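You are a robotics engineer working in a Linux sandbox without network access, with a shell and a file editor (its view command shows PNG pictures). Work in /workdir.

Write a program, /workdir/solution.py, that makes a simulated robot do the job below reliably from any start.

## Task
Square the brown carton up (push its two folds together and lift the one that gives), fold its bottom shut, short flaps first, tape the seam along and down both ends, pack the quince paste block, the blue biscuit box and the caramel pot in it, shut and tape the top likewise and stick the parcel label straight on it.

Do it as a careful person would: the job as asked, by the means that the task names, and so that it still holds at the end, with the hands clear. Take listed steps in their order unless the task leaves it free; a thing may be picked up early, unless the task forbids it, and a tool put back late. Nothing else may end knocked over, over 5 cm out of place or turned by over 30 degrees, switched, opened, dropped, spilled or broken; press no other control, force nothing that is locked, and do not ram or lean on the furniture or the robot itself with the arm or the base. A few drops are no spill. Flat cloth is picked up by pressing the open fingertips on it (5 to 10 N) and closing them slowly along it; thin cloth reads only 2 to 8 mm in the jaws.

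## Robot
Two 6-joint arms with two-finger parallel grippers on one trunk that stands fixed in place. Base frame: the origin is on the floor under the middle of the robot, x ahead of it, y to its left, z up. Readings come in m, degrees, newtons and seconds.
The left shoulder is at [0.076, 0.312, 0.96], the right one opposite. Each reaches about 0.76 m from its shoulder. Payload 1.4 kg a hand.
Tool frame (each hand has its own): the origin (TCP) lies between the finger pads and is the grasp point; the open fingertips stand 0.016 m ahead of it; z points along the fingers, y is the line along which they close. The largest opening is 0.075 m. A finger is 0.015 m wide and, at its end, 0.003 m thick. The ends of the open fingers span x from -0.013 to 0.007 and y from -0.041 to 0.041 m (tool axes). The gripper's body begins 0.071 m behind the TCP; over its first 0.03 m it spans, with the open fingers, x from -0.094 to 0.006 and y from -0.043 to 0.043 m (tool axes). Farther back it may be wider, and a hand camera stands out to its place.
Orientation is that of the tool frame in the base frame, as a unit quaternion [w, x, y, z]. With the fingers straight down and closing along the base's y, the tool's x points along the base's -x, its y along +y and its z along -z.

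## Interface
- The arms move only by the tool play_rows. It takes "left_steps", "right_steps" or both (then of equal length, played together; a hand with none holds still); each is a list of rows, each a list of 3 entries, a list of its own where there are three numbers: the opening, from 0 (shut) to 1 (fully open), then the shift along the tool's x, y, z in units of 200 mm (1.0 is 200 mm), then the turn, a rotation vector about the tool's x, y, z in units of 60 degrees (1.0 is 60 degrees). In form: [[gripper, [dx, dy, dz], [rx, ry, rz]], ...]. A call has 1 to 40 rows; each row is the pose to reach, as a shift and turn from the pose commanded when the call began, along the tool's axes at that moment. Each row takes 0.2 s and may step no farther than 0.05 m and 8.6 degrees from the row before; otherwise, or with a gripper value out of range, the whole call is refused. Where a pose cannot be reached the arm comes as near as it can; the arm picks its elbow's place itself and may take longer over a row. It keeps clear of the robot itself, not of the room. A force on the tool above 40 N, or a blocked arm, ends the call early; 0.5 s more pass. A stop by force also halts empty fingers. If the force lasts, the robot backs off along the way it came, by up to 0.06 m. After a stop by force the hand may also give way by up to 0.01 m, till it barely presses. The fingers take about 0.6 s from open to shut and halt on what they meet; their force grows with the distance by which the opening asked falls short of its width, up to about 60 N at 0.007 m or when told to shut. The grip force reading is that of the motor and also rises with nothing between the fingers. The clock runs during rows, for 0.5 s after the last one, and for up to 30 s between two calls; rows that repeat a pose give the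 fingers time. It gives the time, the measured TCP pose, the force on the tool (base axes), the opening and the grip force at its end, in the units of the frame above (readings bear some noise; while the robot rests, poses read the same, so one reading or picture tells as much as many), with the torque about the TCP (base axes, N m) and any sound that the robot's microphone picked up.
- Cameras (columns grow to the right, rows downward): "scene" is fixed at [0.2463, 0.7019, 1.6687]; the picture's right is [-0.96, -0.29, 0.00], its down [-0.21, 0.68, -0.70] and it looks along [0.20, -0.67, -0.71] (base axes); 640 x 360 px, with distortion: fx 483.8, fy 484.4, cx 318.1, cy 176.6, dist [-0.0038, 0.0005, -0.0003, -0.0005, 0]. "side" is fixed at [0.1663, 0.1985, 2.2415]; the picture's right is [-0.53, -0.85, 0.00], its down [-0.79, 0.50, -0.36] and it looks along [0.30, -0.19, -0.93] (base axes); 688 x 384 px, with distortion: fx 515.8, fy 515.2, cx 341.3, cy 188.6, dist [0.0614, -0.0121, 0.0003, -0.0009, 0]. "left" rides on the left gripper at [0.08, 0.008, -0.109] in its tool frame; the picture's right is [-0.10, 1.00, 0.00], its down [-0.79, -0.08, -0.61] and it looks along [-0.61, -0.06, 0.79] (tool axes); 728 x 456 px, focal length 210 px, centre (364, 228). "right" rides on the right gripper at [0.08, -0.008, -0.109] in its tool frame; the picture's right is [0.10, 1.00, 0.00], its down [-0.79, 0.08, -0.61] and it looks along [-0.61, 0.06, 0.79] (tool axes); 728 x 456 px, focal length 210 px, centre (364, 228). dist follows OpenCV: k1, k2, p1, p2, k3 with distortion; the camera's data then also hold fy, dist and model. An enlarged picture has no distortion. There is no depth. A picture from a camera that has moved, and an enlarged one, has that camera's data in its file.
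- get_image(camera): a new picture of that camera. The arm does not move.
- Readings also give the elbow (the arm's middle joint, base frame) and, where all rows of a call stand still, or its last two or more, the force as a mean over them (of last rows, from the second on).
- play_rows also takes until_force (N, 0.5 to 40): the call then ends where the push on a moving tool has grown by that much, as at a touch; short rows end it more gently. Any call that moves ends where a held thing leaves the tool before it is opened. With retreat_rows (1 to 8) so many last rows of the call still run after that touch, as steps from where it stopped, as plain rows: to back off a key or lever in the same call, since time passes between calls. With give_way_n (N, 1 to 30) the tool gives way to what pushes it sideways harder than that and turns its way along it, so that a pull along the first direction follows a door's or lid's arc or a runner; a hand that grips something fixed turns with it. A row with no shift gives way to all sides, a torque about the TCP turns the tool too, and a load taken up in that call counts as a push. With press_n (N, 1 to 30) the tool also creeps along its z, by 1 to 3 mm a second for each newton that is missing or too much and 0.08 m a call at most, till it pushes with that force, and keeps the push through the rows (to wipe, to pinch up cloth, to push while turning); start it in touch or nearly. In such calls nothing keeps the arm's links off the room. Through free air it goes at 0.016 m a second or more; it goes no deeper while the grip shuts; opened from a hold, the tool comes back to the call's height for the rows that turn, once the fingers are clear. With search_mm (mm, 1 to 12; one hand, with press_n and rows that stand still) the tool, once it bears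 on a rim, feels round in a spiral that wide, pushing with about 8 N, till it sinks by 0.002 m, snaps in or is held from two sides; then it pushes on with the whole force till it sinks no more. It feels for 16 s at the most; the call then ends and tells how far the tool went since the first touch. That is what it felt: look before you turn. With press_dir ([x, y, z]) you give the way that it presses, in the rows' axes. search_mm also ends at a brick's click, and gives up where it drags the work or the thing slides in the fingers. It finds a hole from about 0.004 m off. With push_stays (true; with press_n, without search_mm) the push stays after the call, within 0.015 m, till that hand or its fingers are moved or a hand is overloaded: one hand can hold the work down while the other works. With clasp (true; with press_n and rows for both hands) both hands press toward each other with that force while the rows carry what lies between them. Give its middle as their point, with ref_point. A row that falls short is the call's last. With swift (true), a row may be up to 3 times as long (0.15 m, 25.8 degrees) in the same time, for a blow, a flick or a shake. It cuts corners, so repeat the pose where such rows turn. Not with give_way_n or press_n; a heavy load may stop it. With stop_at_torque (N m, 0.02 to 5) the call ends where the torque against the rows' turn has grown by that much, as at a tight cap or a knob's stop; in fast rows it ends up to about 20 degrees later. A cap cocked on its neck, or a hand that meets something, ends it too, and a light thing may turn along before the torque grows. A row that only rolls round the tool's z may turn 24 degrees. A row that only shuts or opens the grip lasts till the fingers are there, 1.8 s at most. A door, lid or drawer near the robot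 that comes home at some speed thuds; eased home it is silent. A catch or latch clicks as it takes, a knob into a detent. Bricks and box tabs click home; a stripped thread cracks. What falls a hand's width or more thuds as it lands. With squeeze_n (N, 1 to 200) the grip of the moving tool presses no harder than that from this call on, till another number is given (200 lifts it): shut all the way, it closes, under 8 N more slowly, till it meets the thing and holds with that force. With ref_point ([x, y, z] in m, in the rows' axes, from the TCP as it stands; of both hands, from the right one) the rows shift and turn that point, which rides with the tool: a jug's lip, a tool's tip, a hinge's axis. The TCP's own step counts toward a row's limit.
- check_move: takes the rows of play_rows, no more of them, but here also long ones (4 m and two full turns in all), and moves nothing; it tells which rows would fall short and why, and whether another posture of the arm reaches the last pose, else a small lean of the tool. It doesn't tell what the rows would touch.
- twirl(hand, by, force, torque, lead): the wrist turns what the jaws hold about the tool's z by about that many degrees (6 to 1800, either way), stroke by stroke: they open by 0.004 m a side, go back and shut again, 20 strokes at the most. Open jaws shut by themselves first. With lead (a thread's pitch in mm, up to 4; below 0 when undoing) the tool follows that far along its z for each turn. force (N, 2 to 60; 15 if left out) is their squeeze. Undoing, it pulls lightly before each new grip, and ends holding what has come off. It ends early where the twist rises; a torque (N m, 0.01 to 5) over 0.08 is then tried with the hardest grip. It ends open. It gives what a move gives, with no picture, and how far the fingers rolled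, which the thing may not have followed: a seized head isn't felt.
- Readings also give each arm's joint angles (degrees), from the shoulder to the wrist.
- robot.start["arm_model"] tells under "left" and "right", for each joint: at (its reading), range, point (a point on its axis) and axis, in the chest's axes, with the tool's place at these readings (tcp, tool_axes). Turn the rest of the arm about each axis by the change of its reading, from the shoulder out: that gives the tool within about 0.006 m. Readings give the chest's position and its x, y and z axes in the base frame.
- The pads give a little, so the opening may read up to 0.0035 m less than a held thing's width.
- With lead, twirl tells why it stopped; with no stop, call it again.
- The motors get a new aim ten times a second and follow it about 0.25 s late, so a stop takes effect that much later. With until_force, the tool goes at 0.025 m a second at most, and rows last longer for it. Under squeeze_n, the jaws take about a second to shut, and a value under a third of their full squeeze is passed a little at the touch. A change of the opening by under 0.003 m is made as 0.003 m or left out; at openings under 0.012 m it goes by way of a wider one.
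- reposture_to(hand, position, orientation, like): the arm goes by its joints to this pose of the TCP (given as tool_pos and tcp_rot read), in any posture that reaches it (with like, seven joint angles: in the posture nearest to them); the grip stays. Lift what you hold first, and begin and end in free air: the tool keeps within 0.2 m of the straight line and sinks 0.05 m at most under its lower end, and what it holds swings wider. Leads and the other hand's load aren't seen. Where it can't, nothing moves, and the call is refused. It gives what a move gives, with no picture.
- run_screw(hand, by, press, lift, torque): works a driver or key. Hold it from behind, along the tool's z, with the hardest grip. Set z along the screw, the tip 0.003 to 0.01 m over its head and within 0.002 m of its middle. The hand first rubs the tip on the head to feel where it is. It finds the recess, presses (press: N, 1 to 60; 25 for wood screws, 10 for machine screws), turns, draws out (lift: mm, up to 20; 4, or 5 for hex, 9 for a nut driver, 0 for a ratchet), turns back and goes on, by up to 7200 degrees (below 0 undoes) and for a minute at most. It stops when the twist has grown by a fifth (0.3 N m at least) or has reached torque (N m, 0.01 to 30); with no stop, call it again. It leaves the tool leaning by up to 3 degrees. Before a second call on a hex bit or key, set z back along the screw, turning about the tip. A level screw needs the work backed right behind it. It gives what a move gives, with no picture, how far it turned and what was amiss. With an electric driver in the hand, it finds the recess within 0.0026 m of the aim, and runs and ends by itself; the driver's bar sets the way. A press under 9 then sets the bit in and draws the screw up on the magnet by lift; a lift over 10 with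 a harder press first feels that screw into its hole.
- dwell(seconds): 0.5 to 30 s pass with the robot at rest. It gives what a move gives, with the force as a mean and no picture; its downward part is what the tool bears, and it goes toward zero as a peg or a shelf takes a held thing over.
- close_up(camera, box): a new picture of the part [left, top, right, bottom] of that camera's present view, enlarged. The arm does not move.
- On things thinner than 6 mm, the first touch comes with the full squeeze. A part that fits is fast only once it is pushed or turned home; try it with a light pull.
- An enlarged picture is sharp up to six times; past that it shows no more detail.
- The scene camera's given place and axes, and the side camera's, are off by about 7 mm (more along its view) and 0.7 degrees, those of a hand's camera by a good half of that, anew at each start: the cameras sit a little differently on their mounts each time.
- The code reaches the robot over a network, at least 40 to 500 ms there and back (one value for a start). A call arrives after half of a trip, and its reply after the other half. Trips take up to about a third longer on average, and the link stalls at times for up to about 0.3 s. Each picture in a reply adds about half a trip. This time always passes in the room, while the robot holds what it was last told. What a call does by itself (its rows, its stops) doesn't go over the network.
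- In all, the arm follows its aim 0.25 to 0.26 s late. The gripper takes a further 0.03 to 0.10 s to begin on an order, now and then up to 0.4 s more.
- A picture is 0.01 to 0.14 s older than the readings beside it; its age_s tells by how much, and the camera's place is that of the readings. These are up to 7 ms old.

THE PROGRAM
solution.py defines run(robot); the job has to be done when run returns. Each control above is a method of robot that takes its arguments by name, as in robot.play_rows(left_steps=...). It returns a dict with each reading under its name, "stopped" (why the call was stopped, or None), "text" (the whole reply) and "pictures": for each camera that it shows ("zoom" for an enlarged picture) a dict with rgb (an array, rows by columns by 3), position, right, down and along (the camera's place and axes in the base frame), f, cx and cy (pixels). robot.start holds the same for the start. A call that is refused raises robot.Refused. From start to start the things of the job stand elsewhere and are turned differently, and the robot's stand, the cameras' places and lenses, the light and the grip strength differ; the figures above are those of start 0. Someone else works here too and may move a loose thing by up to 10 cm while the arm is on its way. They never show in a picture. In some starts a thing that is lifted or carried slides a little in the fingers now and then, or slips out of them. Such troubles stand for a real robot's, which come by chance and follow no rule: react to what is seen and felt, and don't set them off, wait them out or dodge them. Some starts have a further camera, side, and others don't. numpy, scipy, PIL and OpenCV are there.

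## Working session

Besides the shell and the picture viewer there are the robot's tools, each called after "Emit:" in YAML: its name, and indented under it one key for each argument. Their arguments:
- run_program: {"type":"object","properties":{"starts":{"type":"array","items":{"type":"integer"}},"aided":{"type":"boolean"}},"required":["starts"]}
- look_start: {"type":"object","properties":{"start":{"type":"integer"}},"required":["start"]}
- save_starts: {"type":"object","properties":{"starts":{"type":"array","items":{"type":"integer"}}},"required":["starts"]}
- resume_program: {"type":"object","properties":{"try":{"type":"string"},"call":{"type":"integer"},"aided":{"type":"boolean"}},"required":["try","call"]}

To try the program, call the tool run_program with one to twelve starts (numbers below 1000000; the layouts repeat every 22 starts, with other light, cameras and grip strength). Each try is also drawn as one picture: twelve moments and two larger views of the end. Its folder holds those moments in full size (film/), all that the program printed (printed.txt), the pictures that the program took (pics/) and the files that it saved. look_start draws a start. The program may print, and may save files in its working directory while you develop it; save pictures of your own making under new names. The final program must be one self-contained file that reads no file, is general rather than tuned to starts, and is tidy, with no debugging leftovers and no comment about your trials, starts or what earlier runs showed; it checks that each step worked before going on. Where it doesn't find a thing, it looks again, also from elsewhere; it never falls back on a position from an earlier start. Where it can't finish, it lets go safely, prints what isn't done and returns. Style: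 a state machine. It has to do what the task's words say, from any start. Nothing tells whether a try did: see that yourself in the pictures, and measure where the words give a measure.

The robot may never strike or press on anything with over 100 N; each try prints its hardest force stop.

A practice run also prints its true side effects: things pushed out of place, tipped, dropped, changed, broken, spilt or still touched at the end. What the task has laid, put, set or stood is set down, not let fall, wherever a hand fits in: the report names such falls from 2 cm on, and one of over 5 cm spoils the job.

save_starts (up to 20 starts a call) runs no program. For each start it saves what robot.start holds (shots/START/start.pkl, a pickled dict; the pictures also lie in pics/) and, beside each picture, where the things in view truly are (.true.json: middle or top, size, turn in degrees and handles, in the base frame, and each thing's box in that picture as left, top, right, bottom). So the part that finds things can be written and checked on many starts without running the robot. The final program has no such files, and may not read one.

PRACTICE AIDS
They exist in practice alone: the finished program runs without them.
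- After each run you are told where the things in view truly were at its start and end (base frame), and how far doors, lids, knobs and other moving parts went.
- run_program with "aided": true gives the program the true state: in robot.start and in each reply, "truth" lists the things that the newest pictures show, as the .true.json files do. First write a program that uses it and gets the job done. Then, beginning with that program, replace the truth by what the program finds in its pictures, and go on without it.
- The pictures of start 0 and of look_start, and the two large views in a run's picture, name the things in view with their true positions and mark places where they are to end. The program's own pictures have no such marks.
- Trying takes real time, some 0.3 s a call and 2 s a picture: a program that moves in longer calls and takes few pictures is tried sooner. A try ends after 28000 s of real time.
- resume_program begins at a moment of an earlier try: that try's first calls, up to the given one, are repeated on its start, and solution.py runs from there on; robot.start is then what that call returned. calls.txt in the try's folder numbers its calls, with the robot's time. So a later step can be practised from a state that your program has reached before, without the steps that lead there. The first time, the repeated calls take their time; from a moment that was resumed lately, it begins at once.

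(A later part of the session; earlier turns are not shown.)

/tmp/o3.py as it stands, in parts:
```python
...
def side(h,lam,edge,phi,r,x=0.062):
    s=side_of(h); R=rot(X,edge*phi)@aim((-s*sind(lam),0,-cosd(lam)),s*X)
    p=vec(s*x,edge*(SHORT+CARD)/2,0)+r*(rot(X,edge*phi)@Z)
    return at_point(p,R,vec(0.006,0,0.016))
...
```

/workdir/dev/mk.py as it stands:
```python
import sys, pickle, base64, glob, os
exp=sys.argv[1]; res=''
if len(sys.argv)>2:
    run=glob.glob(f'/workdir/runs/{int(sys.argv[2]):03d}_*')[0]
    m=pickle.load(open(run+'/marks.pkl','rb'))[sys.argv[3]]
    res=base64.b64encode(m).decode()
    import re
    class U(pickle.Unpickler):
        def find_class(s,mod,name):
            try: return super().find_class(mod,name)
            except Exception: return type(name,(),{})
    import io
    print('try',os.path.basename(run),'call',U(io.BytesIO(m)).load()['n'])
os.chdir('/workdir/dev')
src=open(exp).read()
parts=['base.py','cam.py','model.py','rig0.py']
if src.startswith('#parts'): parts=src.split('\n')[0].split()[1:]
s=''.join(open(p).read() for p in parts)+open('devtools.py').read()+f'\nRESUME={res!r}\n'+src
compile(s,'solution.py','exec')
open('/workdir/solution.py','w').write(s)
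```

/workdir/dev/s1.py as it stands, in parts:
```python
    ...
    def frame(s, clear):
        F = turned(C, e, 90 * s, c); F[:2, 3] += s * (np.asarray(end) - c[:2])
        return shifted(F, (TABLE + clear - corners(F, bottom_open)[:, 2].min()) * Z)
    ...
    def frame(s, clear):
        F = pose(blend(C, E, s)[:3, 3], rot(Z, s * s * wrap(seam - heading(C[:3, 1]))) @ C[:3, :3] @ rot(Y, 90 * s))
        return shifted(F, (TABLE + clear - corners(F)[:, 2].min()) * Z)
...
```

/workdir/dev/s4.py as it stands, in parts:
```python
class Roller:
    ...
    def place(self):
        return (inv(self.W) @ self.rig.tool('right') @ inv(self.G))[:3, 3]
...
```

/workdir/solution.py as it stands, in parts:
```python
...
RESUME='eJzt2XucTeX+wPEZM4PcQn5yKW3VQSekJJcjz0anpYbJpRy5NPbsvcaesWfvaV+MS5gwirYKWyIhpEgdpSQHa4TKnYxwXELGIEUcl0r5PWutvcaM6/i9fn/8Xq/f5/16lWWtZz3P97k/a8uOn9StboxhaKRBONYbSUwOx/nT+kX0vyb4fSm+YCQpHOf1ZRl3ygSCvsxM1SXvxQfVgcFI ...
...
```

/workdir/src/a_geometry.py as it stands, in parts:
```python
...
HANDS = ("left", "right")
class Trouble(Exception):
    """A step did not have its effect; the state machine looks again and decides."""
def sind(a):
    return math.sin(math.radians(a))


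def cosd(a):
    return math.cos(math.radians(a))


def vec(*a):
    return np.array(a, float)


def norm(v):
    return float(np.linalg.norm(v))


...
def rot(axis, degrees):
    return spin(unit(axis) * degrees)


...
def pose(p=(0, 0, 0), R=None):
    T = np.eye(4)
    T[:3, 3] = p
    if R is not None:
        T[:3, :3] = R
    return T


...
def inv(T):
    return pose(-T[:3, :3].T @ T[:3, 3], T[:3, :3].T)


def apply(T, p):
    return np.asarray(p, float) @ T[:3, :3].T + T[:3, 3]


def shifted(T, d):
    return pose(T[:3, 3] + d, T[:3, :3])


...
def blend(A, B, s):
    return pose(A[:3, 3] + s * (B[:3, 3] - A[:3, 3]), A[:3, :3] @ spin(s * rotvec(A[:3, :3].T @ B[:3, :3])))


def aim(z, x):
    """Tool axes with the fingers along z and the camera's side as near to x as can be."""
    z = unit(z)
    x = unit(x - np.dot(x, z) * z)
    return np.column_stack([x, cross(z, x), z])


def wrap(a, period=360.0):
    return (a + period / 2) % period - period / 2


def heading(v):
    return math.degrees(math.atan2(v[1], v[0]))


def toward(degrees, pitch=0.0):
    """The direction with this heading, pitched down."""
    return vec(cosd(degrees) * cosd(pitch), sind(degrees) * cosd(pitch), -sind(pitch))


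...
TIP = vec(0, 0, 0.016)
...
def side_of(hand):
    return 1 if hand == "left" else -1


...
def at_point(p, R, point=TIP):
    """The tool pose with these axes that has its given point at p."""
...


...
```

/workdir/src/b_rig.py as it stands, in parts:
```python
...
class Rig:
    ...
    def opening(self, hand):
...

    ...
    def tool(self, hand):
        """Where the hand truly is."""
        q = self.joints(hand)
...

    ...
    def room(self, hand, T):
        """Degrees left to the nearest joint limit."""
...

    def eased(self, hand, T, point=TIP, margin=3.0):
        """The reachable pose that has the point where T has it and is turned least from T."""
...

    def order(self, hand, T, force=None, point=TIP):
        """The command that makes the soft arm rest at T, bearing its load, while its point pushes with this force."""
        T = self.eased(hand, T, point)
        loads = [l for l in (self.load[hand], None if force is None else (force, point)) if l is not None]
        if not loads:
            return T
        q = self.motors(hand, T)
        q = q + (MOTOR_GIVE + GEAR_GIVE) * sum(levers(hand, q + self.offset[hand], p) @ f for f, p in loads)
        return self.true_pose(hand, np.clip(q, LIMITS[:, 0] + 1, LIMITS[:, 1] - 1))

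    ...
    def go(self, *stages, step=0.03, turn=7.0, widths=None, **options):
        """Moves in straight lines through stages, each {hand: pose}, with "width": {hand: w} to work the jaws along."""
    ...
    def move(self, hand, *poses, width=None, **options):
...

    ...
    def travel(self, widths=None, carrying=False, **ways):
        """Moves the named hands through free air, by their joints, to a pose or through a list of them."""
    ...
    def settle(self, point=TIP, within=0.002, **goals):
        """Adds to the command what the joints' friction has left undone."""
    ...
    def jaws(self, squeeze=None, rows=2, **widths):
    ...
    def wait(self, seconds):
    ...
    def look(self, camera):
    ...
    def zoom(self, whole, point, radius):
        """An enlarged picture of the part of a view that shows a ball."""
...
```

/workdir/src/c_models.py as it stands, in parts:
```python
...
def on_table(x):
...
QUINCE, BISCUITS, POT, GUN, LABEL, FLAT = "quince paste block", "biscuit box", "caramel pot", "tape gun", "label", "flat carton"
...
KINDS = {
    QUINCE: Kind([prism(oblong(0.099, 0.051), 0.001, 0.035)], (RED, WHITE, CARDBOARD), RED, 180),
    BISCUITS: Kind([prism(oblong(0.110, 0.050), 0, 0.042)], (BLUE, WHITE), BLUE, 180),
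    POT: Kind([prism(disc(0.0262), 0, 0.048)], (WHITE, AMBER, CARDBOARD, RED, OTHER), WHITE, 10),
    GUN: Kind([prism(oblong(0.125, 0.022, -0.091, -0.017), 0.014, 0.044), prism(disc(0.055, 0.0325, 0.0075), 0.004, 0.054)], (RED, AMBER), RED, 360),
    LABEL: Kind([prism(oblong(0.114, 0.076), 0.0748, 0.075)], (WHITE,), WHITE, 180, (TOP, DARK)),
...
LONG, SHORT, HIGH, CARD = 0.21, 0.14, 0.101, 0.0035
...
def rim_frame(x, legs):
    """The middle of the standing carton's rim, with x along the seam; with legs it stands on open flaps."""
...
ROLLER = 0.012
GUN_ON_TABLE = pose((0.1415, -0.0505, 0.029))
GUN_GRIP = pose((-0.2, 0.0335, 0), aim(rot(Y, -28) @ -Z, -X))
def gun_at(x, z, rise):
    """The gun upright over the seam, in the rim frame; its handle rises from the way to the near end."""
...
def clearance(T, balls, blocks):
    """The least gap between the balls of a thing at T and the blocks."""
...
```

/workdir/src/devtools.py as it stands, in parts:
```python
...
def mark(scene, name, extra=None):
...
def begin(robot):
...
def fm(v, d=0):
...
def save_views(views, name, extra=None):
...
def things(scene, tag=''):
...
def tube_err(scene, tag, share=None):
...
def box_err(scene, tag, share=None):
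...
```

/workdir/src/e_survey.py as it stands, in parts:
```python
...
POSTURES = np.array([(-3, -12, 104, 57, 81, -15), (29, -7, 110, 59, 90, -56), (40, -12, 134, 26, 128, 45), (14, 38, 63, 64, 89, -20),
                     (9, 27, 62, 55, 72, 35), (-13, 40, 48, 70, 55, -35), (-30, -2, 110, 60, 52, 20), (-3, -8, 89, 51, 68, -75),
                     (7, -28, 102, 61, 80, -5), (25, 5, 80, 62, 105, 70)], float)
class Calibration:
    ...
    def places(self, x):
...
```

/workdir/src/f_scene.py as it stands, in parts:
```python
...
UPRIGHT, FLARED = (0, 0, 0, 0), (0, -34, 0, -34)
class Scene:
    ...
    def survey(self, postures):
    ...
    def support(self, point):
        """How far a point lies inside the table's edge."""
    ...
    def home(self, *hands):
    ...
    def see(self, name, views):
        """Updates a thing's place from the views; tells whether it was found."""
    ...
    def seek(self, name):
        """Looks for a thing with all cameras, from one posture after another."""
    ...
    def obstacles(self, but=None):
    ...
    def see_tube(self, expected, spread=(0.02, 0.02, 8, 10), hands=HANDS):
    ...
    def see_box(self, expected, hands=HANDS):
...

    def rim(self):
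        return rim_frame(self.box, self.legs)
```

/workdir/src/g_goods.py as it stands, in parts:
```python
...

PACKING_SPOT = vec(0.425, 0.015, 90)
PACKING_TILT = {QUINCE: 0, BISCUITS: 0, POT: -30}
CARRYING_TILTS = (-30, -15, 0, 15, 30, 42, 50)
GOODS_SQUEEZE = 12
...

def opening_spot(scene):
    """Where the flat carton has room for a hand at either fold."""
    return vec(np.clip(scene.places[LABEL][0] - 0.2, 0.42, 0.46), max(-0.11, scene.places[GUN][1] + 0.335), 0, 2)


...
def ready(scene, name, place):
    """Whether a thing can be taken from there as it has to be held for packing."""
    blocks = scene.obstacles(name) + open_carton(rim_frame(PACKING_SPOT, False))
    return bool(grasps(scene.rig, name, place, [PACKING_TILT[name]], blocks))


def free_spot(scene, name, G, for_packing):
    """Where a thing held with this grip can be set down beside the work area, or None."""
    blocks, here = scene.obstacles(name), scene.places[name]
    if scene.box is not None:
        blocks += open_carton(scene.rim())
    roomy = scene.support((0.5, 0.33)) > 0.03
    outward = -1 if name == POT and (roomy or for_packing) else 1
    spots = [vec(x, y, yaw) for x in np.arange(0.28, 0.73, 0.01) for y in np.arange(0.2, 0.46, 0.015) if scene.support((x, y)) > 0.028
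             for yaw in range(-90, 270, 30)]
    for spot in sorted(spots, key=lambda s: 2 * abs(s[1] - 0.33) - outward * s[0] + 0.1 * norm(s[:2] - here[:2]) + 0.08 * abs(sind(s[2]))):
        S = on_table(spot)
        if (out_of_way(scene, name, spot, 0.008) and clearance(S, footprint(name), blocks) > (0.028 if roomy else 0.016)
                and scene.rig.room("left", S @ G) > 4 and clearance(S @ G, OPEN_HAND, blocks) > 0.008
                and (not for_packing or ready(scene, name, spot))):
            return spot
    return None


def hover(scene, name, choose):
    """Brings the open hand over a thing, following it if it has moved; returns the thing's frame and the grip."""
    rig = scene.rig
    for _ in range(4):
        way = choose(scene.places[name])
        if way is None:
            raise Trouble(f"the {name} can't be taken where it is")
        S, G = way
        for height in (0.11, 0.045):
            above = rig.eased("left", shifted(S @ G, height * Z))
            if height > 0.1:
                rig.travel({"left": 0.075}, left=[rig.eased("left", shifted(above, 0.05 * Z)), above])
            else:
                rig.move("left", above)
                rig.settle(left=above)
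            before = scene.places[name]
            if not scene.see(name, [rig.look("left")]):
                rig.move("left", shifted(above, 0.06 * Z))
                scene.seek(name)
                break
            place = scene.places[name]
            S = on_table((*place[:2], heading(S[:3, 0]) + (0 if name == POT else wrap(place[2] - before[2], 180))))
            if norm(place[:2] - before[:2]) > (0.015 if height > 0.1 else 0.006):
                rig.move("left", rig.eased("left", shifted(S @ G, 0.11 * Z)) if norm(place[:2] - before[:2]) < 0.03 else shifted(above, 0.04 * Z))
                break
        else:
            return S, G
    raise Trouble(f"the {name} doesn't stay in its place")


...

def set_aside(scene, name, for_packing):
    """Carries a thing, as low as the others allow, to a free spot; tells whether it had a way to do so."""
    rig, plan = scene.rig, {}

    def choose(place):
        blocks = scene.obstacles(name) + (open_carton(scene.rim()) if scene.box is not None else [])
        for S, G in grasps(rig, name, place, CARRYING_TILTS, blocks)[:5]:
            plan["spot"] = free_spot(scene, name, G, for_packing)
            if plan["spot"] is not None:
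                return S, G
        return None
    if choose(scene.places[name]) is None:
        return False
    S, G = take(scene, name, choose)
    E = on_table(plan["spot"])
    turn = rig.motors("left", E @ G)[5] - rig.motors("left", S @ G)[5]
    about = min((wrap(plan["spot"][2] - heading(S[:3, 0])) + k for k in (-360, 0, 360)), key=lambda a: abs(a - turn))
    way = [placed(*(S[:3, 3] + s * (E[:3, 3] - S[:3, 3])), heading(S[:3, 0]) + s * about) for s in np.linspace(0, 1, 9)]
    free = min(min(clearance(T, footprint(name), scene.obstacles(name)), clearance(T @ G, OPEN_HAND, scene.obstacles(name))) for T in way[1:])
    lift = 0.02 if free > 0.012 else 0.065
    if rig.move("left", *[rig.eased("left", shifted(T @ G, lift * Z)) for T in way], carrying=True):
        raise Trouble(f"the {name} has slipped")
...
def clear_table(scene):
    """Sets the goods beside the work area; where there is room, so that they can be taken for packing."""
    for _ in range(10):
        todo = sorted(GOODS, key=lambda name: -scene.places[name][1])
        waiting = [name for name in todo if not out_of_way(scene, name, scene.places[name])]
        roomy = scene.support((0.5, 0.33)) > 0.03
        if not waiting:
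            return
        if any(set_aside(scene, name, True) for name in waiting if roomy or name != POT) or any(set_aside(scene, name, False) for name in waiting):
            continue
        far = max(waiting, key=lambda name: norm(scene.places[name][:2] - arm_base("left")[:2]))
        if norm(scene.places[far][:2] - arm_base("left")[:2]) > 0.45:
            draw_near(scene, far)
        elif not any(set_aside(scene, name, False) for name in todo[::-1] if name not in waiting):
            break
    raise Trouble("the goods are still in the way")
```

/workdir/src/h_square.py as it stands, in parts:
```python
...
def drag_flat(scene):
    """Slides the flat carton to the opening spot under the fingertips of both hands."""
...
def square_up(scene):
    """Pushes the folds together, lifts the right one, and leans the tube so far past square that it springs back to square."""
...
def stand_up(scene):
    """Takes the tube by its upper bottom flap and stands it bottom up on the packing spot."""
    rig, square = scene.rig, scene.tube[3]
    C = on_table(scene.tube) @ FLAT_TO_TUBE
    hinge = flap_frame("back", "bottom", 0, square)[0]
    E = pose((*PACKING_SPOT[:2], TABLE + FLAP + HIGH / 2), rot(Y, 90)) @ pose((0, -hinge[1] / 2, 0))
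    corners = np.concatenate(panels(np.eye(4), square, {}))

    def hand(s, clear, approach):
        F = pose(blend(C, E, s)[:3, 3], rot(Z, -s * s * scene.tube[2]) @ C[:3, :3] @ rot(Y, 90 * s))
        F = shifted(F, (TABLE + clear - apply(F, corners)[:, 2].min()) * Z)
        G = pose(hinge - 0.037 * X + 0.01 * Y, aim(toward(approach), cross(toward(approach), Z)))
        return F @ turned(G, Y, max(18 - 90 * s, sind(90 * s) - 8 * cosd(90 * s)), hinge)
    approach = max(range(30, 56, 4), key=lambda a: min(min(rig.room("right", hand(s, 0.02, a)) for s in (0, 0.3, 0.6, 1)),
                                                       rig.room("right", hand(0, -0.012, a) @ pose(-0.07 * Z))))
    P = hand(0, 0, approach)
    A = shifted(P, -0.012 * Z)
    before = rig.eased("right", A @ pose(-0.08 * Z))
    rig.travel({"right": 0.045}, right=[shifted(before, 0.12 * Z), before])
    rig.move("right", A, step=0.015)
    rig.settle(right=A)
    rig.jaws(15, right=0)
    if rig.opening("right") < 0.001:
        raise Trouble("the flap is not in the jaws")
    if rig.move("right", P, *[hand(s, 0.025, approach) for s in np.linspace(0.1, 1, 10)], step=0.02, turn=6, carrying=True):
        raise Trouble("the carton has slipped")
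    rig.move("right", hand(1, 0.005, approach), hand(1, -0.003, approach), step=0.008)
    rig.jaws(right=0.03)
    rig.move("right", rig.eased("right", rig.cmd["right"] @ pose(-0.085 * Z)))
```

```bash
cd /workdir/src; python3 - <<'E'
s=open('g_goods.py').read()
s=s.replace("CARRYING_TILTS = (-30, -15, 0, 15, 30, 42, 50)","CARRYING_TILTS = (-50, -42, -30, -15, 0, 15, 30)")
s=s.replace("PACKING_SPOT = vec(0.425, 0.015, 90)\n","")
s=s.replace('''def opening_spot(scene):''','''def packing_spot(scene):
    """Where the carton stands, with its seam from right to left, to be packed and to have its short flaps folded."""
    return vec(max(0.425, 0.532 - scene.support((0.45, 0))), 0.01, 90)


def opening_spot(scene):''').replace("rim_frame(PACKING_SPOT, False)","rim_frame(packing_spot(scene), False)")
s=s.replace("np.clip(scene.places[LABEL][0] - 0.2, 0.42, 0.46)","np.clip(scene.places[LABEL][0] - 0.2, 0.42, 0.47)")
old=s[s.index("def hover("):s.index("def set_aside(")]
new='''def hover(scene, hand, name, choose, width):
    """Brings the open hand over a thing, following it if it has moved; returns the thing's frame and the grip."""
    rig = scene.rig
    for _ in range(4):
        way = choose(scene.places[name])
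        if way is None:
            raise Trouble(f"the {name} can't be taken where it is")
        S, G = way
        rig.travel({hand: width}, **{hand: [rig.eased(hand, shifted(S @ G, up * Z)) for up in (0.16, 0.11)]})
        for up, allowed in ((0.11, 0.02), (0.045, 0.006)):
            before = scene.places[name]
            if up < 0.1:
                above = rig.eased(hand, shifted(S @ G, up * Z))
                rig.move(hand, above)
                rig.settle(**{hand: above})
            found = scene.see(name, [rig.look(hand)])
            moved = scene.places[name] - before
            if not found or norm(moved[:2]) > allowed:
                rig.move(hand, rig.eased(hand, shifted(S @ G, 0.15 * Z)))
                if not found:
                    scene.seek(name)
                break
            S = on_table((*scene.places[name][:2], heading(S[:3, 0]) + (0 if name == POT else wrap(moved[2], 180))))
        else:
            return S, G
    raise Trouble(f"the {name} doesn't stay in its place")


def take(scene, hand, name, choose, thickness, squeeze):
    rig = scene.rig
    S, G = hover(scene, hand, name, choose, min(0.075, thickness + 0.035))
    rig.move(hand, rig.eased(hand, shifted(S @ G, 0.025 * Z)), S @ G, step=0.015)
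    rig.settle(within=0.003, **{hand: S @ G})
    rig.jaws(squeeze, **{hand: 0})
    if not -0.006 < rig.opening(hand) - thickness < 0.005:
        raise Trouble(f"the {name} is not in the jaws")
    return S, G


'''
s=s.replace(old,new).replace("S, G = take(scene, name, choose)","S, G = take(scene, \"left\", name, choose, KINDS[name].size[1], GOODS_SQUEEZE)")
s=s.replace("outward = -1 if name == POT and (roomy or for_packing) else 1","outward = -1 if name == POT and roomy else 1")
s=s.replace("for name in waiting if roomy or name != POT)","for name in waiting)").replace('''        roomy = scene.support((0.5, 0.33)) > 0.03
        if not waiting''','''        if not waiting''')
open('g_goods.py','w').write(s)
s=open('h_square.py').read()
s=s.replace("*PACKING_SPOT[:2]","*packing_spot(scene)[:2]")
open('h_square.py','w').write(s)
E
cat > i_flaps.py <<'E'


# ================================================================ folding the flaps
# All in the rim frame. A flap's angle is 0 upright and 90 shut; let go, it springs back by nearly half.

STRAIGHT_EDGE, SLOPED_EDGE = vec(0.006, 0, 0.016), vec(-0.011, 0, 0.016)   # the fingertips' two corners
FOLDED = (52, 60, 52, 60)


def lean_axes(along, across, camera):
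    """Fingers that point down, leaning along and across the seam, with the camera at this heading."""
    return aim(vec(math.tan(math.radians(along)), math.tan(math.radians(across)), -1), toward(camera))


def flap_normal(out, a):
    return cosd(a) * out + sind(a) * Z


def on_flap(out, a, along, off=0.0):
    """A point off the outer face of the flap on the side `out`, so far along from its hinge."""
    hinge = out * (LONG + CARD) / 2 - 0.004 * Z if out[0] else out * (SHORT + CARD) / 2
    return hinge + along * (cosd(a) * Z - sind(a) * out) + (CARD / 2 + off) * flap_normal(out, a)


def from_end(hand, lean):
    s = side_of(hand)
    return rot(X, -lean) @ aim((-s * sind(60), 0, -cosd(60)), s * X)


def arrive(scene, widths, **poses):
    """Brings the hands down to their poses, making sure on the way that the carton is still in its place."""
    rig = scene.rig
    rig.travel(widths, **{h: [rig.eased(h, shifted(T, up * Z)) for up in (0.1, 0.06)] for h, T in poses.items()})
    scene.confirm_box(list(poses))
    poses = {h: rig.eased(h, T) for h, T in poses.items()}
    rig.go(poses, step=0.015)
    rig.settle(**poses)


def fold_short_flaps(scene):
    """The inner finger of each hand folds a short flap; the jaws end astride the far long flap."""
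    rig, W = scene.rig, scene.rim()
    first = {"left": scene.box[5], "right": scene.box[7]}

    def folding(share, off=0.0, push=1.0):
        stage = {}
        for h in HANDS:
            out, R, a = side_of(h) * X, from_end(h, 15), first[h] + share * (105 - first[h])
            point = vec(np.interp(a, (20, 60), (-0.011, 0.006)), np.sign(R[1, 1]) * 0.039, 0.016)
            T = W @ at_point(on_flap(out, a, np.interp(a, (0, 30, 90), (0.052, 0.058, 0.048)), off) - 0.034 * Y, R, point)
            force = push * np.interp(a, (first[h], first[h] + 15, 105), (2, 4.5, 5.5))
            stage[h] = rig.order(h, T, -force * W[:3, :3] @ flap_normal(out, a - 15 * sind(2 * min(a, 90))), point)
        return stage
    arrive(scene, {h: 0.075 for h in HANDS}, **folding(0, 0.02, 0))
    rig.go(*map(folding, np.linspace(0, 1, 10)), step=0.008, turn=4, squeeze_n=20)


def fold_first_long_flap(scene):
    """Leans the far long flap over the short ones, hands it over to the left fingers and presses it shut."""
    rig, W = scene.rig, scene.rim()

    def astride(hand, lean, up, x=0.06, force=0.0):
        p = -Y * (SHORT + CARD) / 2 + side_of(hand) * x * X + up * (rot(X, -lean) @ Z)
        return rig.order(hand, W @ at_point(p, from_end(hand, lean), STRAIGHT_EDGE), -force * Z)

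    def pressing(a, lean, force=0.0):
        R = rot(X, -lean) @ aim((-1, 0, -1), X)
        point = vec(0.006, -np.sign(R[1, 1]) * 0.017, 0.016)
        return rig.order("left", W @ at_point(on_flap(-Y, a, 0.05) + 0.03 * X, R, point), -force * Z, point)
    rig.go(*[{**{h: astride(h, lean, up, force=5) for h in HANDS}, "width": {h: width for h in HANDS}}
             for lean, up, width in ((28, -0.006, 0.035), (48, 0, 0.016))], step=0.008, turn=4)
    rig.move("right", astride("right", 52, 0.004, force=6), width=0, step=0.008, squeeze_n=25)
    rig.jaws(right=0)
    if rig.opening("right") < 0.001:
        raise Trouble("the long flap is not in the jaws")
    rig.move("left", astride("left", 46, 0.022, 0.065), astride("left", 44, 0.04, 0.135), width=0.02, step=0.01)
    over = shifted(pressing(46, 5), 0.012 * Z)
    rig.move("left", shifted(astride("left", 30, 0.045, 0.135), 0.04 * Z), shifted(over, 0.03 * Z), over, width=0.034, step=0.02)
    rig.settle(left=over)
    rig.move("left", pressing(46, 5, 2), pressing(50, 5, 7), step=0.008)
    rig.move("right", astride("right", 50, 0.022, 0.065), astride("right", 48, 0.04, 0.135),
             shifted(astride("right", 40, 0.045, 0.14), 0.05 * Z), width=0.02, step=0.01)
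    rig.move("left", pressing(62, 3, 10), pressing(76, 0, 11), pressing(90, -6, 14), step=0.008)
    rig.wait(3)
    rig.move("left", pressing(85, -4), pressing(55, 0), shifted(pressing(45, 0), 0.06 * Z), step=0.012)


def carry_by_flap(scene, spot):
    """Slides and turns the carton to a spot by the upright long flap on its left."""
    rig, W, goal = scene.rig, scene.rim(), rim_frame(spot, scene.legs)
    G = pose((0, 0.072, 0.035), lean_axes(38, 0, 180))
    before = rig.eased("right", W @ G @ pose(-0.075 * Z))
    rig.travel({"right": 0.04}, right=[rig.eased("right", shifted(before, 0.05 * Z)), before])
    scene.confirm_box(["right"])
    rig.move("right", W @ G, step=0.015)
    rig.settle(right=W @ G)
    rig.jaws(25, right=0)
    if rig.opening("right") < 0.001:
        raise Trouble("the flap is not in the jaws")
    if rig.move("right", *[blend(W, goal, s) @ G for s in np.linspace(0.1, 1, 10)], step=0.02, turn=6, carrying=True):
        raise Trouble("the flap has slipped")
    rig.settle(right=goal @ G)
    rig.jaws(right=0.03)
    rig.move("right", rig.eased("right", rig.cmd["right"] @ pose(-0.09 * Z)))


def on_long_flap(hand, a, off=0.0):
    """The shut fingers' sloped edge on the long flap at the hand's own side."""
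    s = side_of(hand)
    R = lean_axes(12, -s * np.interp(a, (20, 90), (20, 45)), 90 * s)
    return at_point(on_flap(s * Y, a, 0.05, off + 0.021 * sind(max(0, 23 - a))), R, SLOPED_EDGE)


def fold_second_long_flap(scene):
    """The right hand holds its flap shut, and the carton with it, while the left one sweeps the other flap down."""
    rig, W, first = scene.rig, scene.rim(), scene.box[6]

    def holding(a, force, across=0.0):
        return rig.order("right", W @ on_long_flap("right", a), W[:3, :3] @ (across * Y - force * flap_normal(-Y, a)), SLOPED_EDGE)
    arrive(scene, {h: 0 for h in HANDS}, left=W @ on_long_flap("left", first, 0.02), right=W @ on_long_flap("right", 50, 0.015))
    rig.move("right", holding(52, 2), holding(65, 5), holding(80, 9), holding(90, 15), step=0.008)
    force, last = 6.0, -99
    while force < 18:
        p = apply(inv(W) @ rig.tool("left"), SLOPED_EDGE) - (SHORT + CARD) / 2 * Y
        a = math.degrees(math.atan2(-p[1], p[2]) + 0.002 / math.hypot(p[1], p[2]))
        a = max(first, a + 0.3 * max(0, 23 - a))
        print(' %.0f/%.0f' % (a, 1000*math.hypot(p[1], p[2])), end='')
        if a - last < 7:
            if a > 84:
                break
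            force += 1.5
        last = max(a, last)
        push = -force * W[:3, :3] @ flap_normal(Y, np.clip(a - 3, 10, 90))
        rig.go({"left": rig.order("left", W @ on_long_flap("left", min(a + 5, 92)), push, SLOPED_EDGE), "right": holding(90, 15, 3)}, step=0.012)
    else:
        raise Trouble("the second long flap doesn't go down")
    rig.wait(5)
    rig.go(*[{h: rig.eased(h, shifted(W @ on_long_flap(h, a), up * Z)) for h in HANDS} for a, up in ((80, 0), (50, 0), (40, 0.05))], step=0.012)
E
cat > j_tape.py <<'E'


# ================================================================ taping

ROLLER_IN_TOOL = inv(GUN_GRIP)[:3, 3]
GUN_WAY = ((0.14, -0.042, 80), (0.122, 0.022, 78), (-0.095, 0.014, 45), (-0.127, 0.016, 45), (-0.12, -0.052, 45))
GUN_BALLS = vec((0, 0, 0, 0.03), (-0.014, 0.02, 0, 0.028), (-0.109, 0.058, 0, 0.06))


def over_seam(x, y, z, toward_heading, pitch):
    return at_point((x, y, z), aim(toward(toward_heading, pitch), -Z), STRAIGHT_EDGE)


def taping_spot(scene):
    """Where the right arm can lead the gun over the whole seam, clear of the feeder, with the carton well on the table."""
    rig, feeder = scene.rig, scene.obstacles()
    poses = [("right", gun_at(*way) @ GUN_GRIP) for way in GUN_WAY] + [("left", on_long_flap("left", 0)), ("left", over_seam(-0.055, 0, 0, -12, 50))]
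    best = (-99, None)
    for spot in itertools.product(np.arange(0.39, 0.485, 0.01), np.arange(-0.23, -0.09, 0.02), range(-22, 11, 3)):
        W = rim_frame(spot, scene.legs)
        merit = min(8, 200 * (scene.support(spot) - 0.075), 400 * (clearance(W @ gun_at(*GUN_WAY[0]), GUN_BALLS, feeder) - 0.002))
        for hand, T in poses:
            if merit > best[0]:
                merit = min(merit, rig.room(hand, W @ T) + (1 if hand == "right" else 4))
        best = max(best, (merit, spot), key=lambda b: b[0])
    print('   spot', fm(best[1], 2), '%.1f' % best[0])
    return vec(*best[1])


class Gun:
    """The tape gun in the right hand; moves put its roller at (x, z) over the seam, with the handle at a rise."""

    def __init__(self, scene):
        self.scene, self.rig, self.grip, self.bias, self.W = scene, scene.rig, GUN_GRIP, np.zeros(3), scene.rim()

    def fetch(self):
        rig = self.rig
        S, G = take(self.scene, "right", GUN, lambda place: (on_table(place), GUN_ON_TABLE @ GUN_GRIP), 0.022, 200)
        self.grip = inv(S @ GUN_ON_TABLE) @ rig.tool("right")
        save_views([rig.look('right')], 'gun0', (self.grip, rig.tool('right'), dict(rig.robot.th)))
        rig.load["right"] = (4.5 * Z, apply(inv(self.grip), (-0.115, 0.05, 0)))
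        if rig.move("right", *[rig.order("right", shifted(S @ G, up * Z)) for up in (0.03, 0.1, 0.2)], step=0.02, carrying=True):
            raise Trouble("the gun has slipped")

    def order(self, x, z, rise, push=(0, 0), aside=0.0):
        T, roller = self.W @ shifted(gun_at(x, z, rise), self.bias + aside * Y) @ self.grip, inv(self.grip)[:3, 3]
        return self.rig.order("right", self.rig.eased("right", T, roller, 1.5), self.W[:3, :3] @ vec(push[0], 0, push[1]), roller, 1.5)

    def roller(self):
        return (inv(self.W) @ self.rig.tool("right") @ inv(self.grip))[:3, 3]

    def to(self, x, z, rise, push=(0, 0), tries=1, step=0.006, **others):
        """Moves the roller and learns from where it gets to; along a push, the carton decides where that is."""
        for _ in range(tries):
            stop = self.rig.go({"right": self.order(x, z, rise, push), **others}, step=step, turn=3, carrying=True)
            off = (vec(x, 0, z) - self.roller()) * (not push[0], 1, not push[1])
            print('  %.0f,%.0f' % (1000 * x, 1000 * z), fm(1000 * self.roller()), ''.join(h[0] for h in self.rig.heard), stop or '', end=';')
            if stop == "slipped":
                raise Trouble("the gun has slipped")
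            self.bias = np.clip(self.bias + 0.7 * off, -0.035, 0.035)
            if np.abs(off).max() < 0.004:
                break

    def put_back(self, place):
        rig = self.rig
        P = on_table(place) @ GUN_ON_TABLE @ self.grip
        rig.travel(carrying=True, right=rig.order("right", shifted(P, 0.16 * Z)))
        rig.move("right", rig.order("right", shifted(P, 0.02 * Z)), step=0.02)
        rig.load["right"] = None
        rig.move("right", shifted(P, -0.002 * Z), step=0.008)
        rig.jaws(right=0.055)
        rig.move("right", shifted(P, 0.05 * Z), rig.eased("right", shifted(P, 0.16 * Z)), step=0.02)


def hold_seam(scene, force=23):
    """Presses both long flaps shut with a left fingertip on either side of the seam."""
    rig, W = scene.rig, scene.rim()

    def holding(z, down, ahead=0.0):
        return rig.order("left", W @ over_seam(-0.055, 0, z, -12, 50), ahead * W[:3, 0] - down * Z, STRAIGHT_EDGE)
    arrive(scene, {"left": 0.066}, left=holding(0.05, 0))
    rig.go(*[{"left": holding(z, down), "width": {"left": width}} for z, down, width in
             ((0.034, 0, 0.06), (0.03, 6, 0.052), (0.022, 12, 0.044), (0.012, 16, 0.036), (0.002, force, 0.03))], step=0.008, turn=4)
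    print('   hold', fm(1000 * apply(inv(W) @ rig.tool('left'), STRAIGHT_EDGE)))
    return lambda ahead, z=0.002, down=force: holding(z, down, ahead)


def lay_tape(scene, gun, holding):
    """Rolls the tape up the far wall, along the seam and down the near wall, and cuts it."""
    rig, W, end = scene.rig, scene.rim(), LONG / 2 + CARD + ROLLER
    gun.W, rig.heard = W, []

    def anchor(z, down=0.0, x=0.0, y=0.058, back=0.0):
        return rig.order("left", W @ over_seam(x, y, z, -55, 32), -down * Z - back * W[:3, 0], STRAIGHT_EDGE)
    gun.to(0.133, -0.042, 80, tries=3)
    for z in (-0.042, -0.022, -0.006):
        gun.to(end, z, 80, (-9, 0), left=holding(6))
    gun.to(end, -0.004, 80, (-1, 0), step=0.012, left=holding(0))
    gun.to(0.122, 0.022, 78, tries=2)
    gun.to(0.102, 0.022, 76, tries=3)
    for x in (0.1, 0.08, 0.06, 0.045):
        gun.to(x, 0.014, 76, (0, -11))
    rig.move("left", holding(0, down=2), holding(0, 0.03, 0), anchor(0.04, x=-0.08, y=0.09), step=0.015)
    rig.move("left", anchor(0.03), anchor(0.002), anchor(0.002, 16), width=0, step=0.015)
    for x in (0.02, -0.01, -0.04, -0.07, -0.095):
        gun.to(x, 0.014, np.interp(x, (-0.09, 0.04), (45, 76)), (0, -11))
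    gun.bias = vec(-0.003, gun.bias[1] / 2, -0.006)
    gun.to(-0.1, 0.018, 45, step=0.012)
    gun.to(-0.127, 0.016, 45)
    gun.to(-0.125, -0.012, 45, tries=2)
    for z, rise, push in ((-0.012, 45, 2), (-0.012, 45, 3.5), (-0.032, 45, 3.5), (-0.052, 45, 3.5), (-0.052, 52, 3.5), (-0.052, 60, 3.5)):
        gun.to(-end, z, rise, (push, 0))
    rig.go({"right": gun.order(-0.15, -0.04, 55), "left": anchor(0.002)}, {"right": gun.order(-0.14, 0.03, 45), "left": anchor(0.03)},
           {"left": anchor(0.06, x=-0.05, y=0.14)}, step=0.02)
    rig.move("right", gun.order(0, 0.04, 45, aside=-0.15))
E
python3 - <<'E'
s=open('/workdir/src/b_rig.py').read()
s=s.replace("def order(self, hand, T, force=None, point=TIP):","def order(self, hand, T, force=None, point=TIP, margin=3.0):").replace("        T = self.eased(hand, T, point)\n","        T = self.eased(hand, T, point, margin)\n")
open('/workdir/src/b_rig.py','w').write(s)
s=open('/workdir/src/f_scene.py').read()
s=s.replace('''    def rim(self):''','''    def confirm_box(self, hands):
        """Makes sure, while these hands are on their way to it, that the carton stands where it was seen."""
        known = self.box
        share = self.see_box(known, hands)
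        seen, self.box = self.box, known
        print('   confirm', fm((seen - known)[:3] * (1000, 1000, 1)), '%.2f' % share)
        if norm((seen - known)[:2]) > 0.012 or abs(seen[2] - known[2]) > 6:
            raise Trouble("the carton has moved")

    def rim(self):''')
open('/workdir/src/f_scene.py','w').write(s)
E
cat > x4.py <<'E'
def look_box(scene,tag,*exp):
    scene.home(); box_err(scene,tag,scene.see_box(vec(*exp))); mark(scene,tag)
def shut(scene,k):
    fold_short_flaps(scene); fold_first_long_flap(scene); look_box(scene,'first'+k,*scene.box[:4],52,60,0,60)
    spot=taping_spot(scene); carry_by_flap(scene,spot); look_box(scene,'carried'+k,*spot,*scene.box[3:])
    fold_second_long_flap(scene); look_box(scene,'long'+k,*scene.box[:4],*FOLDED)
def tape(scene,k):
    rig=scene.rig; place=scene.places[GUN]
    gun=Gun(scene); gun.fetch()
    rig.travel(carrying=True,right=gun.order(0.12,0.03,50,aside=-0.15))
    save_views([rig.look('right'),rig.look('left'),rig.zoom(scene.overview,(rig.tool('right')@inv(gun.grip))[:3,3]+0.06*Z,0.16)],'gun1'+k,(gun.grip,rig.tool('right'),dict(rig.robot.th)))
    holding=hold_seam(scene)
    box_err(scene,'held',scene.see_box(vec(*scene.box[:4],90,90,90,90),['left'])); gun.W=scene.rim()
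    rig.move('right',gun.order(0.15,0.03,64),gun.order(0.14,-0.035,80),step=0.02)
    lay_tape(scene,gun,holding); print()
    gun.put_back(place); look_box(scene,'taped'+k,*scene.box[:4],90,90,90,90)
def run(robot):
    scene,rig,_=begin(robot)
    try:
        if not RESUME:
            scene.survey(POSTURES); print('edge %.0f'%(1000*(0.45-scene.support((0.45,-0.1))))); clear_table(scene); scene.home(); things(scene)
            scene.see_tube(scene.tube,(0.03,0.03,10,1e-3))
            drag_flat(scene); scene.home(); tube_err(scene,'dragged',scene.see_tube(opening_spot(scene),(0.03,0.03,10,1e-3))); mark(scene,'dragged')
            square_up(scene); scene.home(); tube_err(scene,'square',scene.see_tube(vec(*scene.tube[:3],90))); mark(scene,'square')
            stand_up(scene); look_box(scene,'stands',*packing_spot(scene),90,*UPRIGHT)
        shut(scene,'B'); tape(scene,'B')
    except Trouble as e: print('TROUBLE',e)
E
python3 mk.py x4.py
```

```text
(no output)
```

Emit:
run_program:
  starts: [13,8]
  aided: true

```text
start 13: the program ran to its end; ended at 258 s after 148 calls; force stops 0; side effects: gal carton front bottom is still touched; gal carton back bottom is still touched; picture: runs/057_start13/film.png
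truly, at the start (base frame, m): brown carton middle [0.475, -0.08, 0.742], turned -90.0 degrees; quince paste block middle [0.361, 0.182, 0.758], turned -178.0 degrees; brown carton inside top [0.43, -0.08, 0.813], turned -90.0 degrees; blue biscuit box middle [0.61, 0.275, 0.761], turned -114.0 degrees; caramel pot middle [0.45, 0.358, 0.764], turned 125.0 degrees; parcel label middle [0.665, 0.11, 0.815], turned -90.0 degrees; brown carton front bottom flap middle [0.389, -0.08, 0.742], turned to 0.0 degrees (shut 90.0, open 0.0); brown carton left bottom flap middle [0.393, -0.045, 0.748], turned to 0.0 degrees (shut 90.0, open 0.0); brown carton back bottom flap middle [0.389, -0.22, 0.751], turned to 0.0 degrees (shut 90.0, open 0.0); brown carton right bottom flap middle [0.393, -0.255, 0.744], turned to -0.0 degrees (shut 90.0, open 0.0); brown carton left wall middle [0.475, -0.045, 0.748], turned to 2.0 degrees (shut 90.0, open 0.0); brown carton back wall middle [0.475, -0.22, 0.751], turned to 178.0 degrees (shut 90.0, open 0.0); brown carton right wall middle [0.475, -0.255, 0.744], turned to 2.0 degrees (shut 90.0, open 0.0); brown carton left top flap middle [0.557, -0.045, 0.748], turned to 0.0 degrees (shut 90.0, open 0.0); brown carton front top flap middle [0.561, -0.08, 0.742], turned to 0.0 degrees (shut 90.0, open 0.0); brown carton back top flap middle [0.561, -0.22, 0.751], turned to 0.0 degrees (shut 90.0, open 0.0)
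truly, at the end (base frame, m): brown carton middle [0.404, -0.151, 0.861], turned 178.0 degrees; quince paste block middle [0.538, 0.365, 0.758], turned -90.0 degrees; brown carton inside top [0.402, -0.223, 0.906], turned 178.0 degrees; blue biscuit box middle [0.61, 0.275, 0.761], turned -114.0 degrees; caramel pot middle [0.45, 0.358, 0.764], turned 125.0 degrees; parcel label middle [0.665, 0.11, 0.815], turned -90.0 degrees; brown carton front bottom flap middle [0.404, -0.155, 0.948], turned to 5.5 degrees (shut 90.0, open 0.0); brown carton back bottom flap middle [0.396, -0.259, 0.911], turned to 90.3 degrees (shut 90.0, open 0.0); brown carton right bottom flap middle [0.328, -0.222, 0.908], turned to 90.0 degrees (shut 90.0, open 0.0); brown carton left bottom flap middle [0.471, -0.224, 0.908], turned to 90.0 degrees (shut 90.0, open 0.0); brown carton back wall middle [0.395, -0.294, 0.861], turned to 92.0 degrees (shut 90.0, open 0.0); brown carton right wall middle [0.293, -0.219, 0.861], turned to 88.0 degrees (shut 90.0, open 0.0); brown carton left wall middle [0.506, -0.226, 0.861], turned to 88.0 degrees (shut 90.0, open 0.0); brown carton front top flap middle [0.404, -0.149, 0.775], turned to -2.5 degrees (shut 90.0, open 0.0); brown carton back top flap middle [0.395, -0.287, 0.775], turned to 10.3 degrees (shut 90.0, open 0.0); brown carton right top flap middle [0.293, -0.219, 0.779], turned to 0.2 degrees (shut 90.0, open 0.0)
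truly, parts that move: brown carton front bottom flap turns from 90 (shut) to 0 (open) degrees: 0 at the start, -1.4 to 21.2 on the way, 5.5 at the end; brown carton left bottom flap turns from 90 (shut) to 0 (open) degrees: 0 at the start, 0 to 117.5 on the way, 90 at the end; brown carton back bottom flap turns from 90 (shut) to 0 (open) degrees: 0 at the start, -12.1 to 90.4 on the way, 90.3 at the end; brown carton right bottom flap turns from 90 (shut) to 0 (open) degrees: -0 at the start, -0 to 117.8 on the way, 90 at the end; brown carton left wall turns from 90 (shut) to 0 (open) degrees: 2 at the start, 2 to 135 on the way, 88 at the end; brown carton back wall turns from 90 (shut) to 0 (open) degrees: 178 at the start, 45 to 178 on the way, 92 at the end; brown carton right wall turns from 90 (shut) to 0 (open) degrees: 2 at the start, 2 to 135 on the way, 88 at the end; brown carton left top flap turns from 90 (shut) to 0 (open) degrees: 0 at the start, 0 to 3.3 on the way, 1 at the end
edge 308
 B(615,277,66)e(5,2,0) Q(538,366,-91)e(0,1,-1) C(456,362,0)e(6,4,-0)
dragged tube (476,-123,0,2) e (5,1,0,-0) tilt0 a0.97
MARK dragged 58 t 76.2
   lifted 43
 T: sq56.3  p(468,-53,814) x(1.00,-0.02,0.00) y(0.02,1.00,0.01)
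   85: 86
 T: sq103.5 lt=2 p(467,-56,816) x(1.00,-0.02,0.00) y(0.02,1.00,0.02)
   101: 104
 T: sq125.8 lt=2 p(463,-70,820) x(1.00,-0.05,0.01) y(0.05,1.00,0.06)
square tube (466,-92,-1,94) e (6,-1,-0,2) tilt0 a0.93
MARK square 75 t 131.3
stands box (420,9,90,90,-0,-0,0,0) e (6,1,-0,-1,1,-2,0,-2)  a0.89
MARK stands 87 t 156.1
   confirm (-0,1,-0) 0.92
firstB box (423,7,90,91,50,86,-1,88) e (6,1,-1,-1,1,-27,0,-19)  a0.93
MARK firstB 111 t 204.3
   spot (0.43,-0.15,-7.00) 8.0
   confirm (-2,0,1) 0.88
carriedB box (423,-148,-6,91,49,86,-1,88) e (7,2,-0,0,0,-27,1,-19)  a0.92
MARK carriedB 125 t 225.3
   confirm (-1,1,-0) 0.59
 0/59 25/59 43/60 51/41 61/32 79/26 79/26 76/26 77/26 76/26 75/27 74/27 74/27 141/36 0/88TROUBLE the second long flap doesn't go down

start 8: the program ran to its end; ended at 158 s after 116 calls; force stops 0; side effects: none; picture: runs/057_start8/film.png
truly, at the start (base frame, m): brown carton middle [0.541, -0.153, 0.742], turned -90.0 degrees; quince paste block middle [0.768, 0.151, 0.758], turned 88.0 degrees; brown carton inside top [0.496, -0.153, 0.813], turned -90.0 degrees; blue biscuit box middle [0.496, 0.056, 0.761], turned -56.0 degrees; caramel pot middle [0.485, 0.167, 0.764], turned -101.0 degrees; parcel label middle [0.756, -0.034, 0.815], turned -100.0 degrees; brown carton front bottom flap middle [0.454, -0.153, 0.742], turned to 0.0 degrees (shut 90.0, open 0.0); brown carton left bottom flap middle [0.458, -0.118, 0.748], turned to 0.0 degrees (shut 90.0, open 0.0); brown carton back bottom flap middle [0.455, -0.293, 0.751], turned to 0.0 degrees (shut 90.0, open 0.0); brown carton right bottom flap middle [0.459, -0.328, 0.744], turned to -0.0 degrees (shut 90.0, open 0.0); brown carton left wall middle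 [0.541, -0.118, 0.748], turned to 2.0 degrees (shut 90.0, open 0.0); brown carton back wall middle [0.541, -0.293, 0.751], turned to 178.0 degrees (shut 90.0, open 0.0); brown carton right wall middle [0.542, -0.328, 0.744], turned to 2.0 degrees (shut 90.0, open 0.0); brown carton left top flap middle [0.623, -0.117, 0.748], turned to 0.0 degrees (shut 90.0, open 0.0); brown carton front top flap middle [0.627, -0.152, 0.742], turned to 0.0 degrees (shut 90.0, open 0.0); brown carton back top flap middle [0.628, -0.292, 0.751], turned to 0.0 degrees (shut 90.0, open 0.0)
truly, at the end (base frame, m): brown carton middle [0.541, -0.153, 0.742], turned -90.0 degrees; quince paste block middle [0.77, 0.15, 0.758], turned 89.0 degrees; brown carton inside top [0.496, -0.153, 0.813], turned -90.0 degrees; blue biscuit box middle [0.592, 0.333, 0.761], turned -59.0 degrees; caramel pot middle [0.439, 0.332, 0.764], turned 4.0 degrees; parcel label middle [0.756, -0.034, 0.815], turned -100.0 degrees; label feeder middle [0.781, -0.038, 0.777], turned -100.0 degrees; brown carton left top flap middle [0.623, -0.117, 0.748], turned to 0.0 degrees (shut 90.0, open 0.0); brown carton left wall middle [0.541, -0.118, 0.748], turned to 2.0 degrees (shut 90.0, open 0.0); brown carton left bottom flap middle [0.458, -0.118, 0.748], turned to 0.0 degrees (shut 90.0, open 0.0); brown carton front bottom flap middle [0.454, -0.153, 0.742], turned to 0.0 degrees (shut 90.0, open 0.0); brown carton front top flap middle [0.627, -0.152, 0.742], turned to 0.0 degrees (shut 90.0, open 0.0); brown carton back bottom flap middle [0.455, -0.293, 0.751], turned to 0.0 degrees (shut 90.0, open 0.0); brown carton back wall middle [0.541, -0.293, 0.751], turned to 178.0 degrees (shut 90.0, open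 0.0); brown carton right bottom flap middle [0.459, -0.328, 0.744], turned to -0.0 degrees (shut 90.0, open 0.0); brown carton right wall middle [0.542, -0.328, 0.744], turned to 2.0 degrees (shut 90.0, open 0.0)
truly, parts that move: brown carton front bottom flap turns from 90 (shut) to 0 (open) degrees: 0 at the start, 0 to 0 on the way, 0 at the end; brown carton left bottom flap turns from 90 (shut) to 0 (open) degrees: 0 at the start, 0 to 0 on the way, 0 at the end; brown carton back bottom flap turns from 90 (shut) to 0 (open) degrees: 0 at the start, 0 to 0 on the way, 0 at the end; brown carton right bottom flap turns from 90 (shut) to 0 (open) degrees: -0 at the start, -0 to -0 on the way, -0 at the end; brown carton left wall turns from 90 (shut) to 0 (open) degrees: 2 at the start, 2 to 2 on the way, 2 at the end; brown carton back wall turns from 90 (shut) to 0 (open) degrees: 178 at the start, 178 to 178 on the way, 178 at the end; brown carton right wall turns from 90 (shut) to 0 (open) degrees: 2 at the start, 2 to 2 on the way, 2 at the end; brown carton left top flap turns from 90 (shut) to 0 (open) degrees: 0 at the start, 0 to 0 on the way, 0 at the end
edge 394
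TROUBLE the goods are still in the way
```

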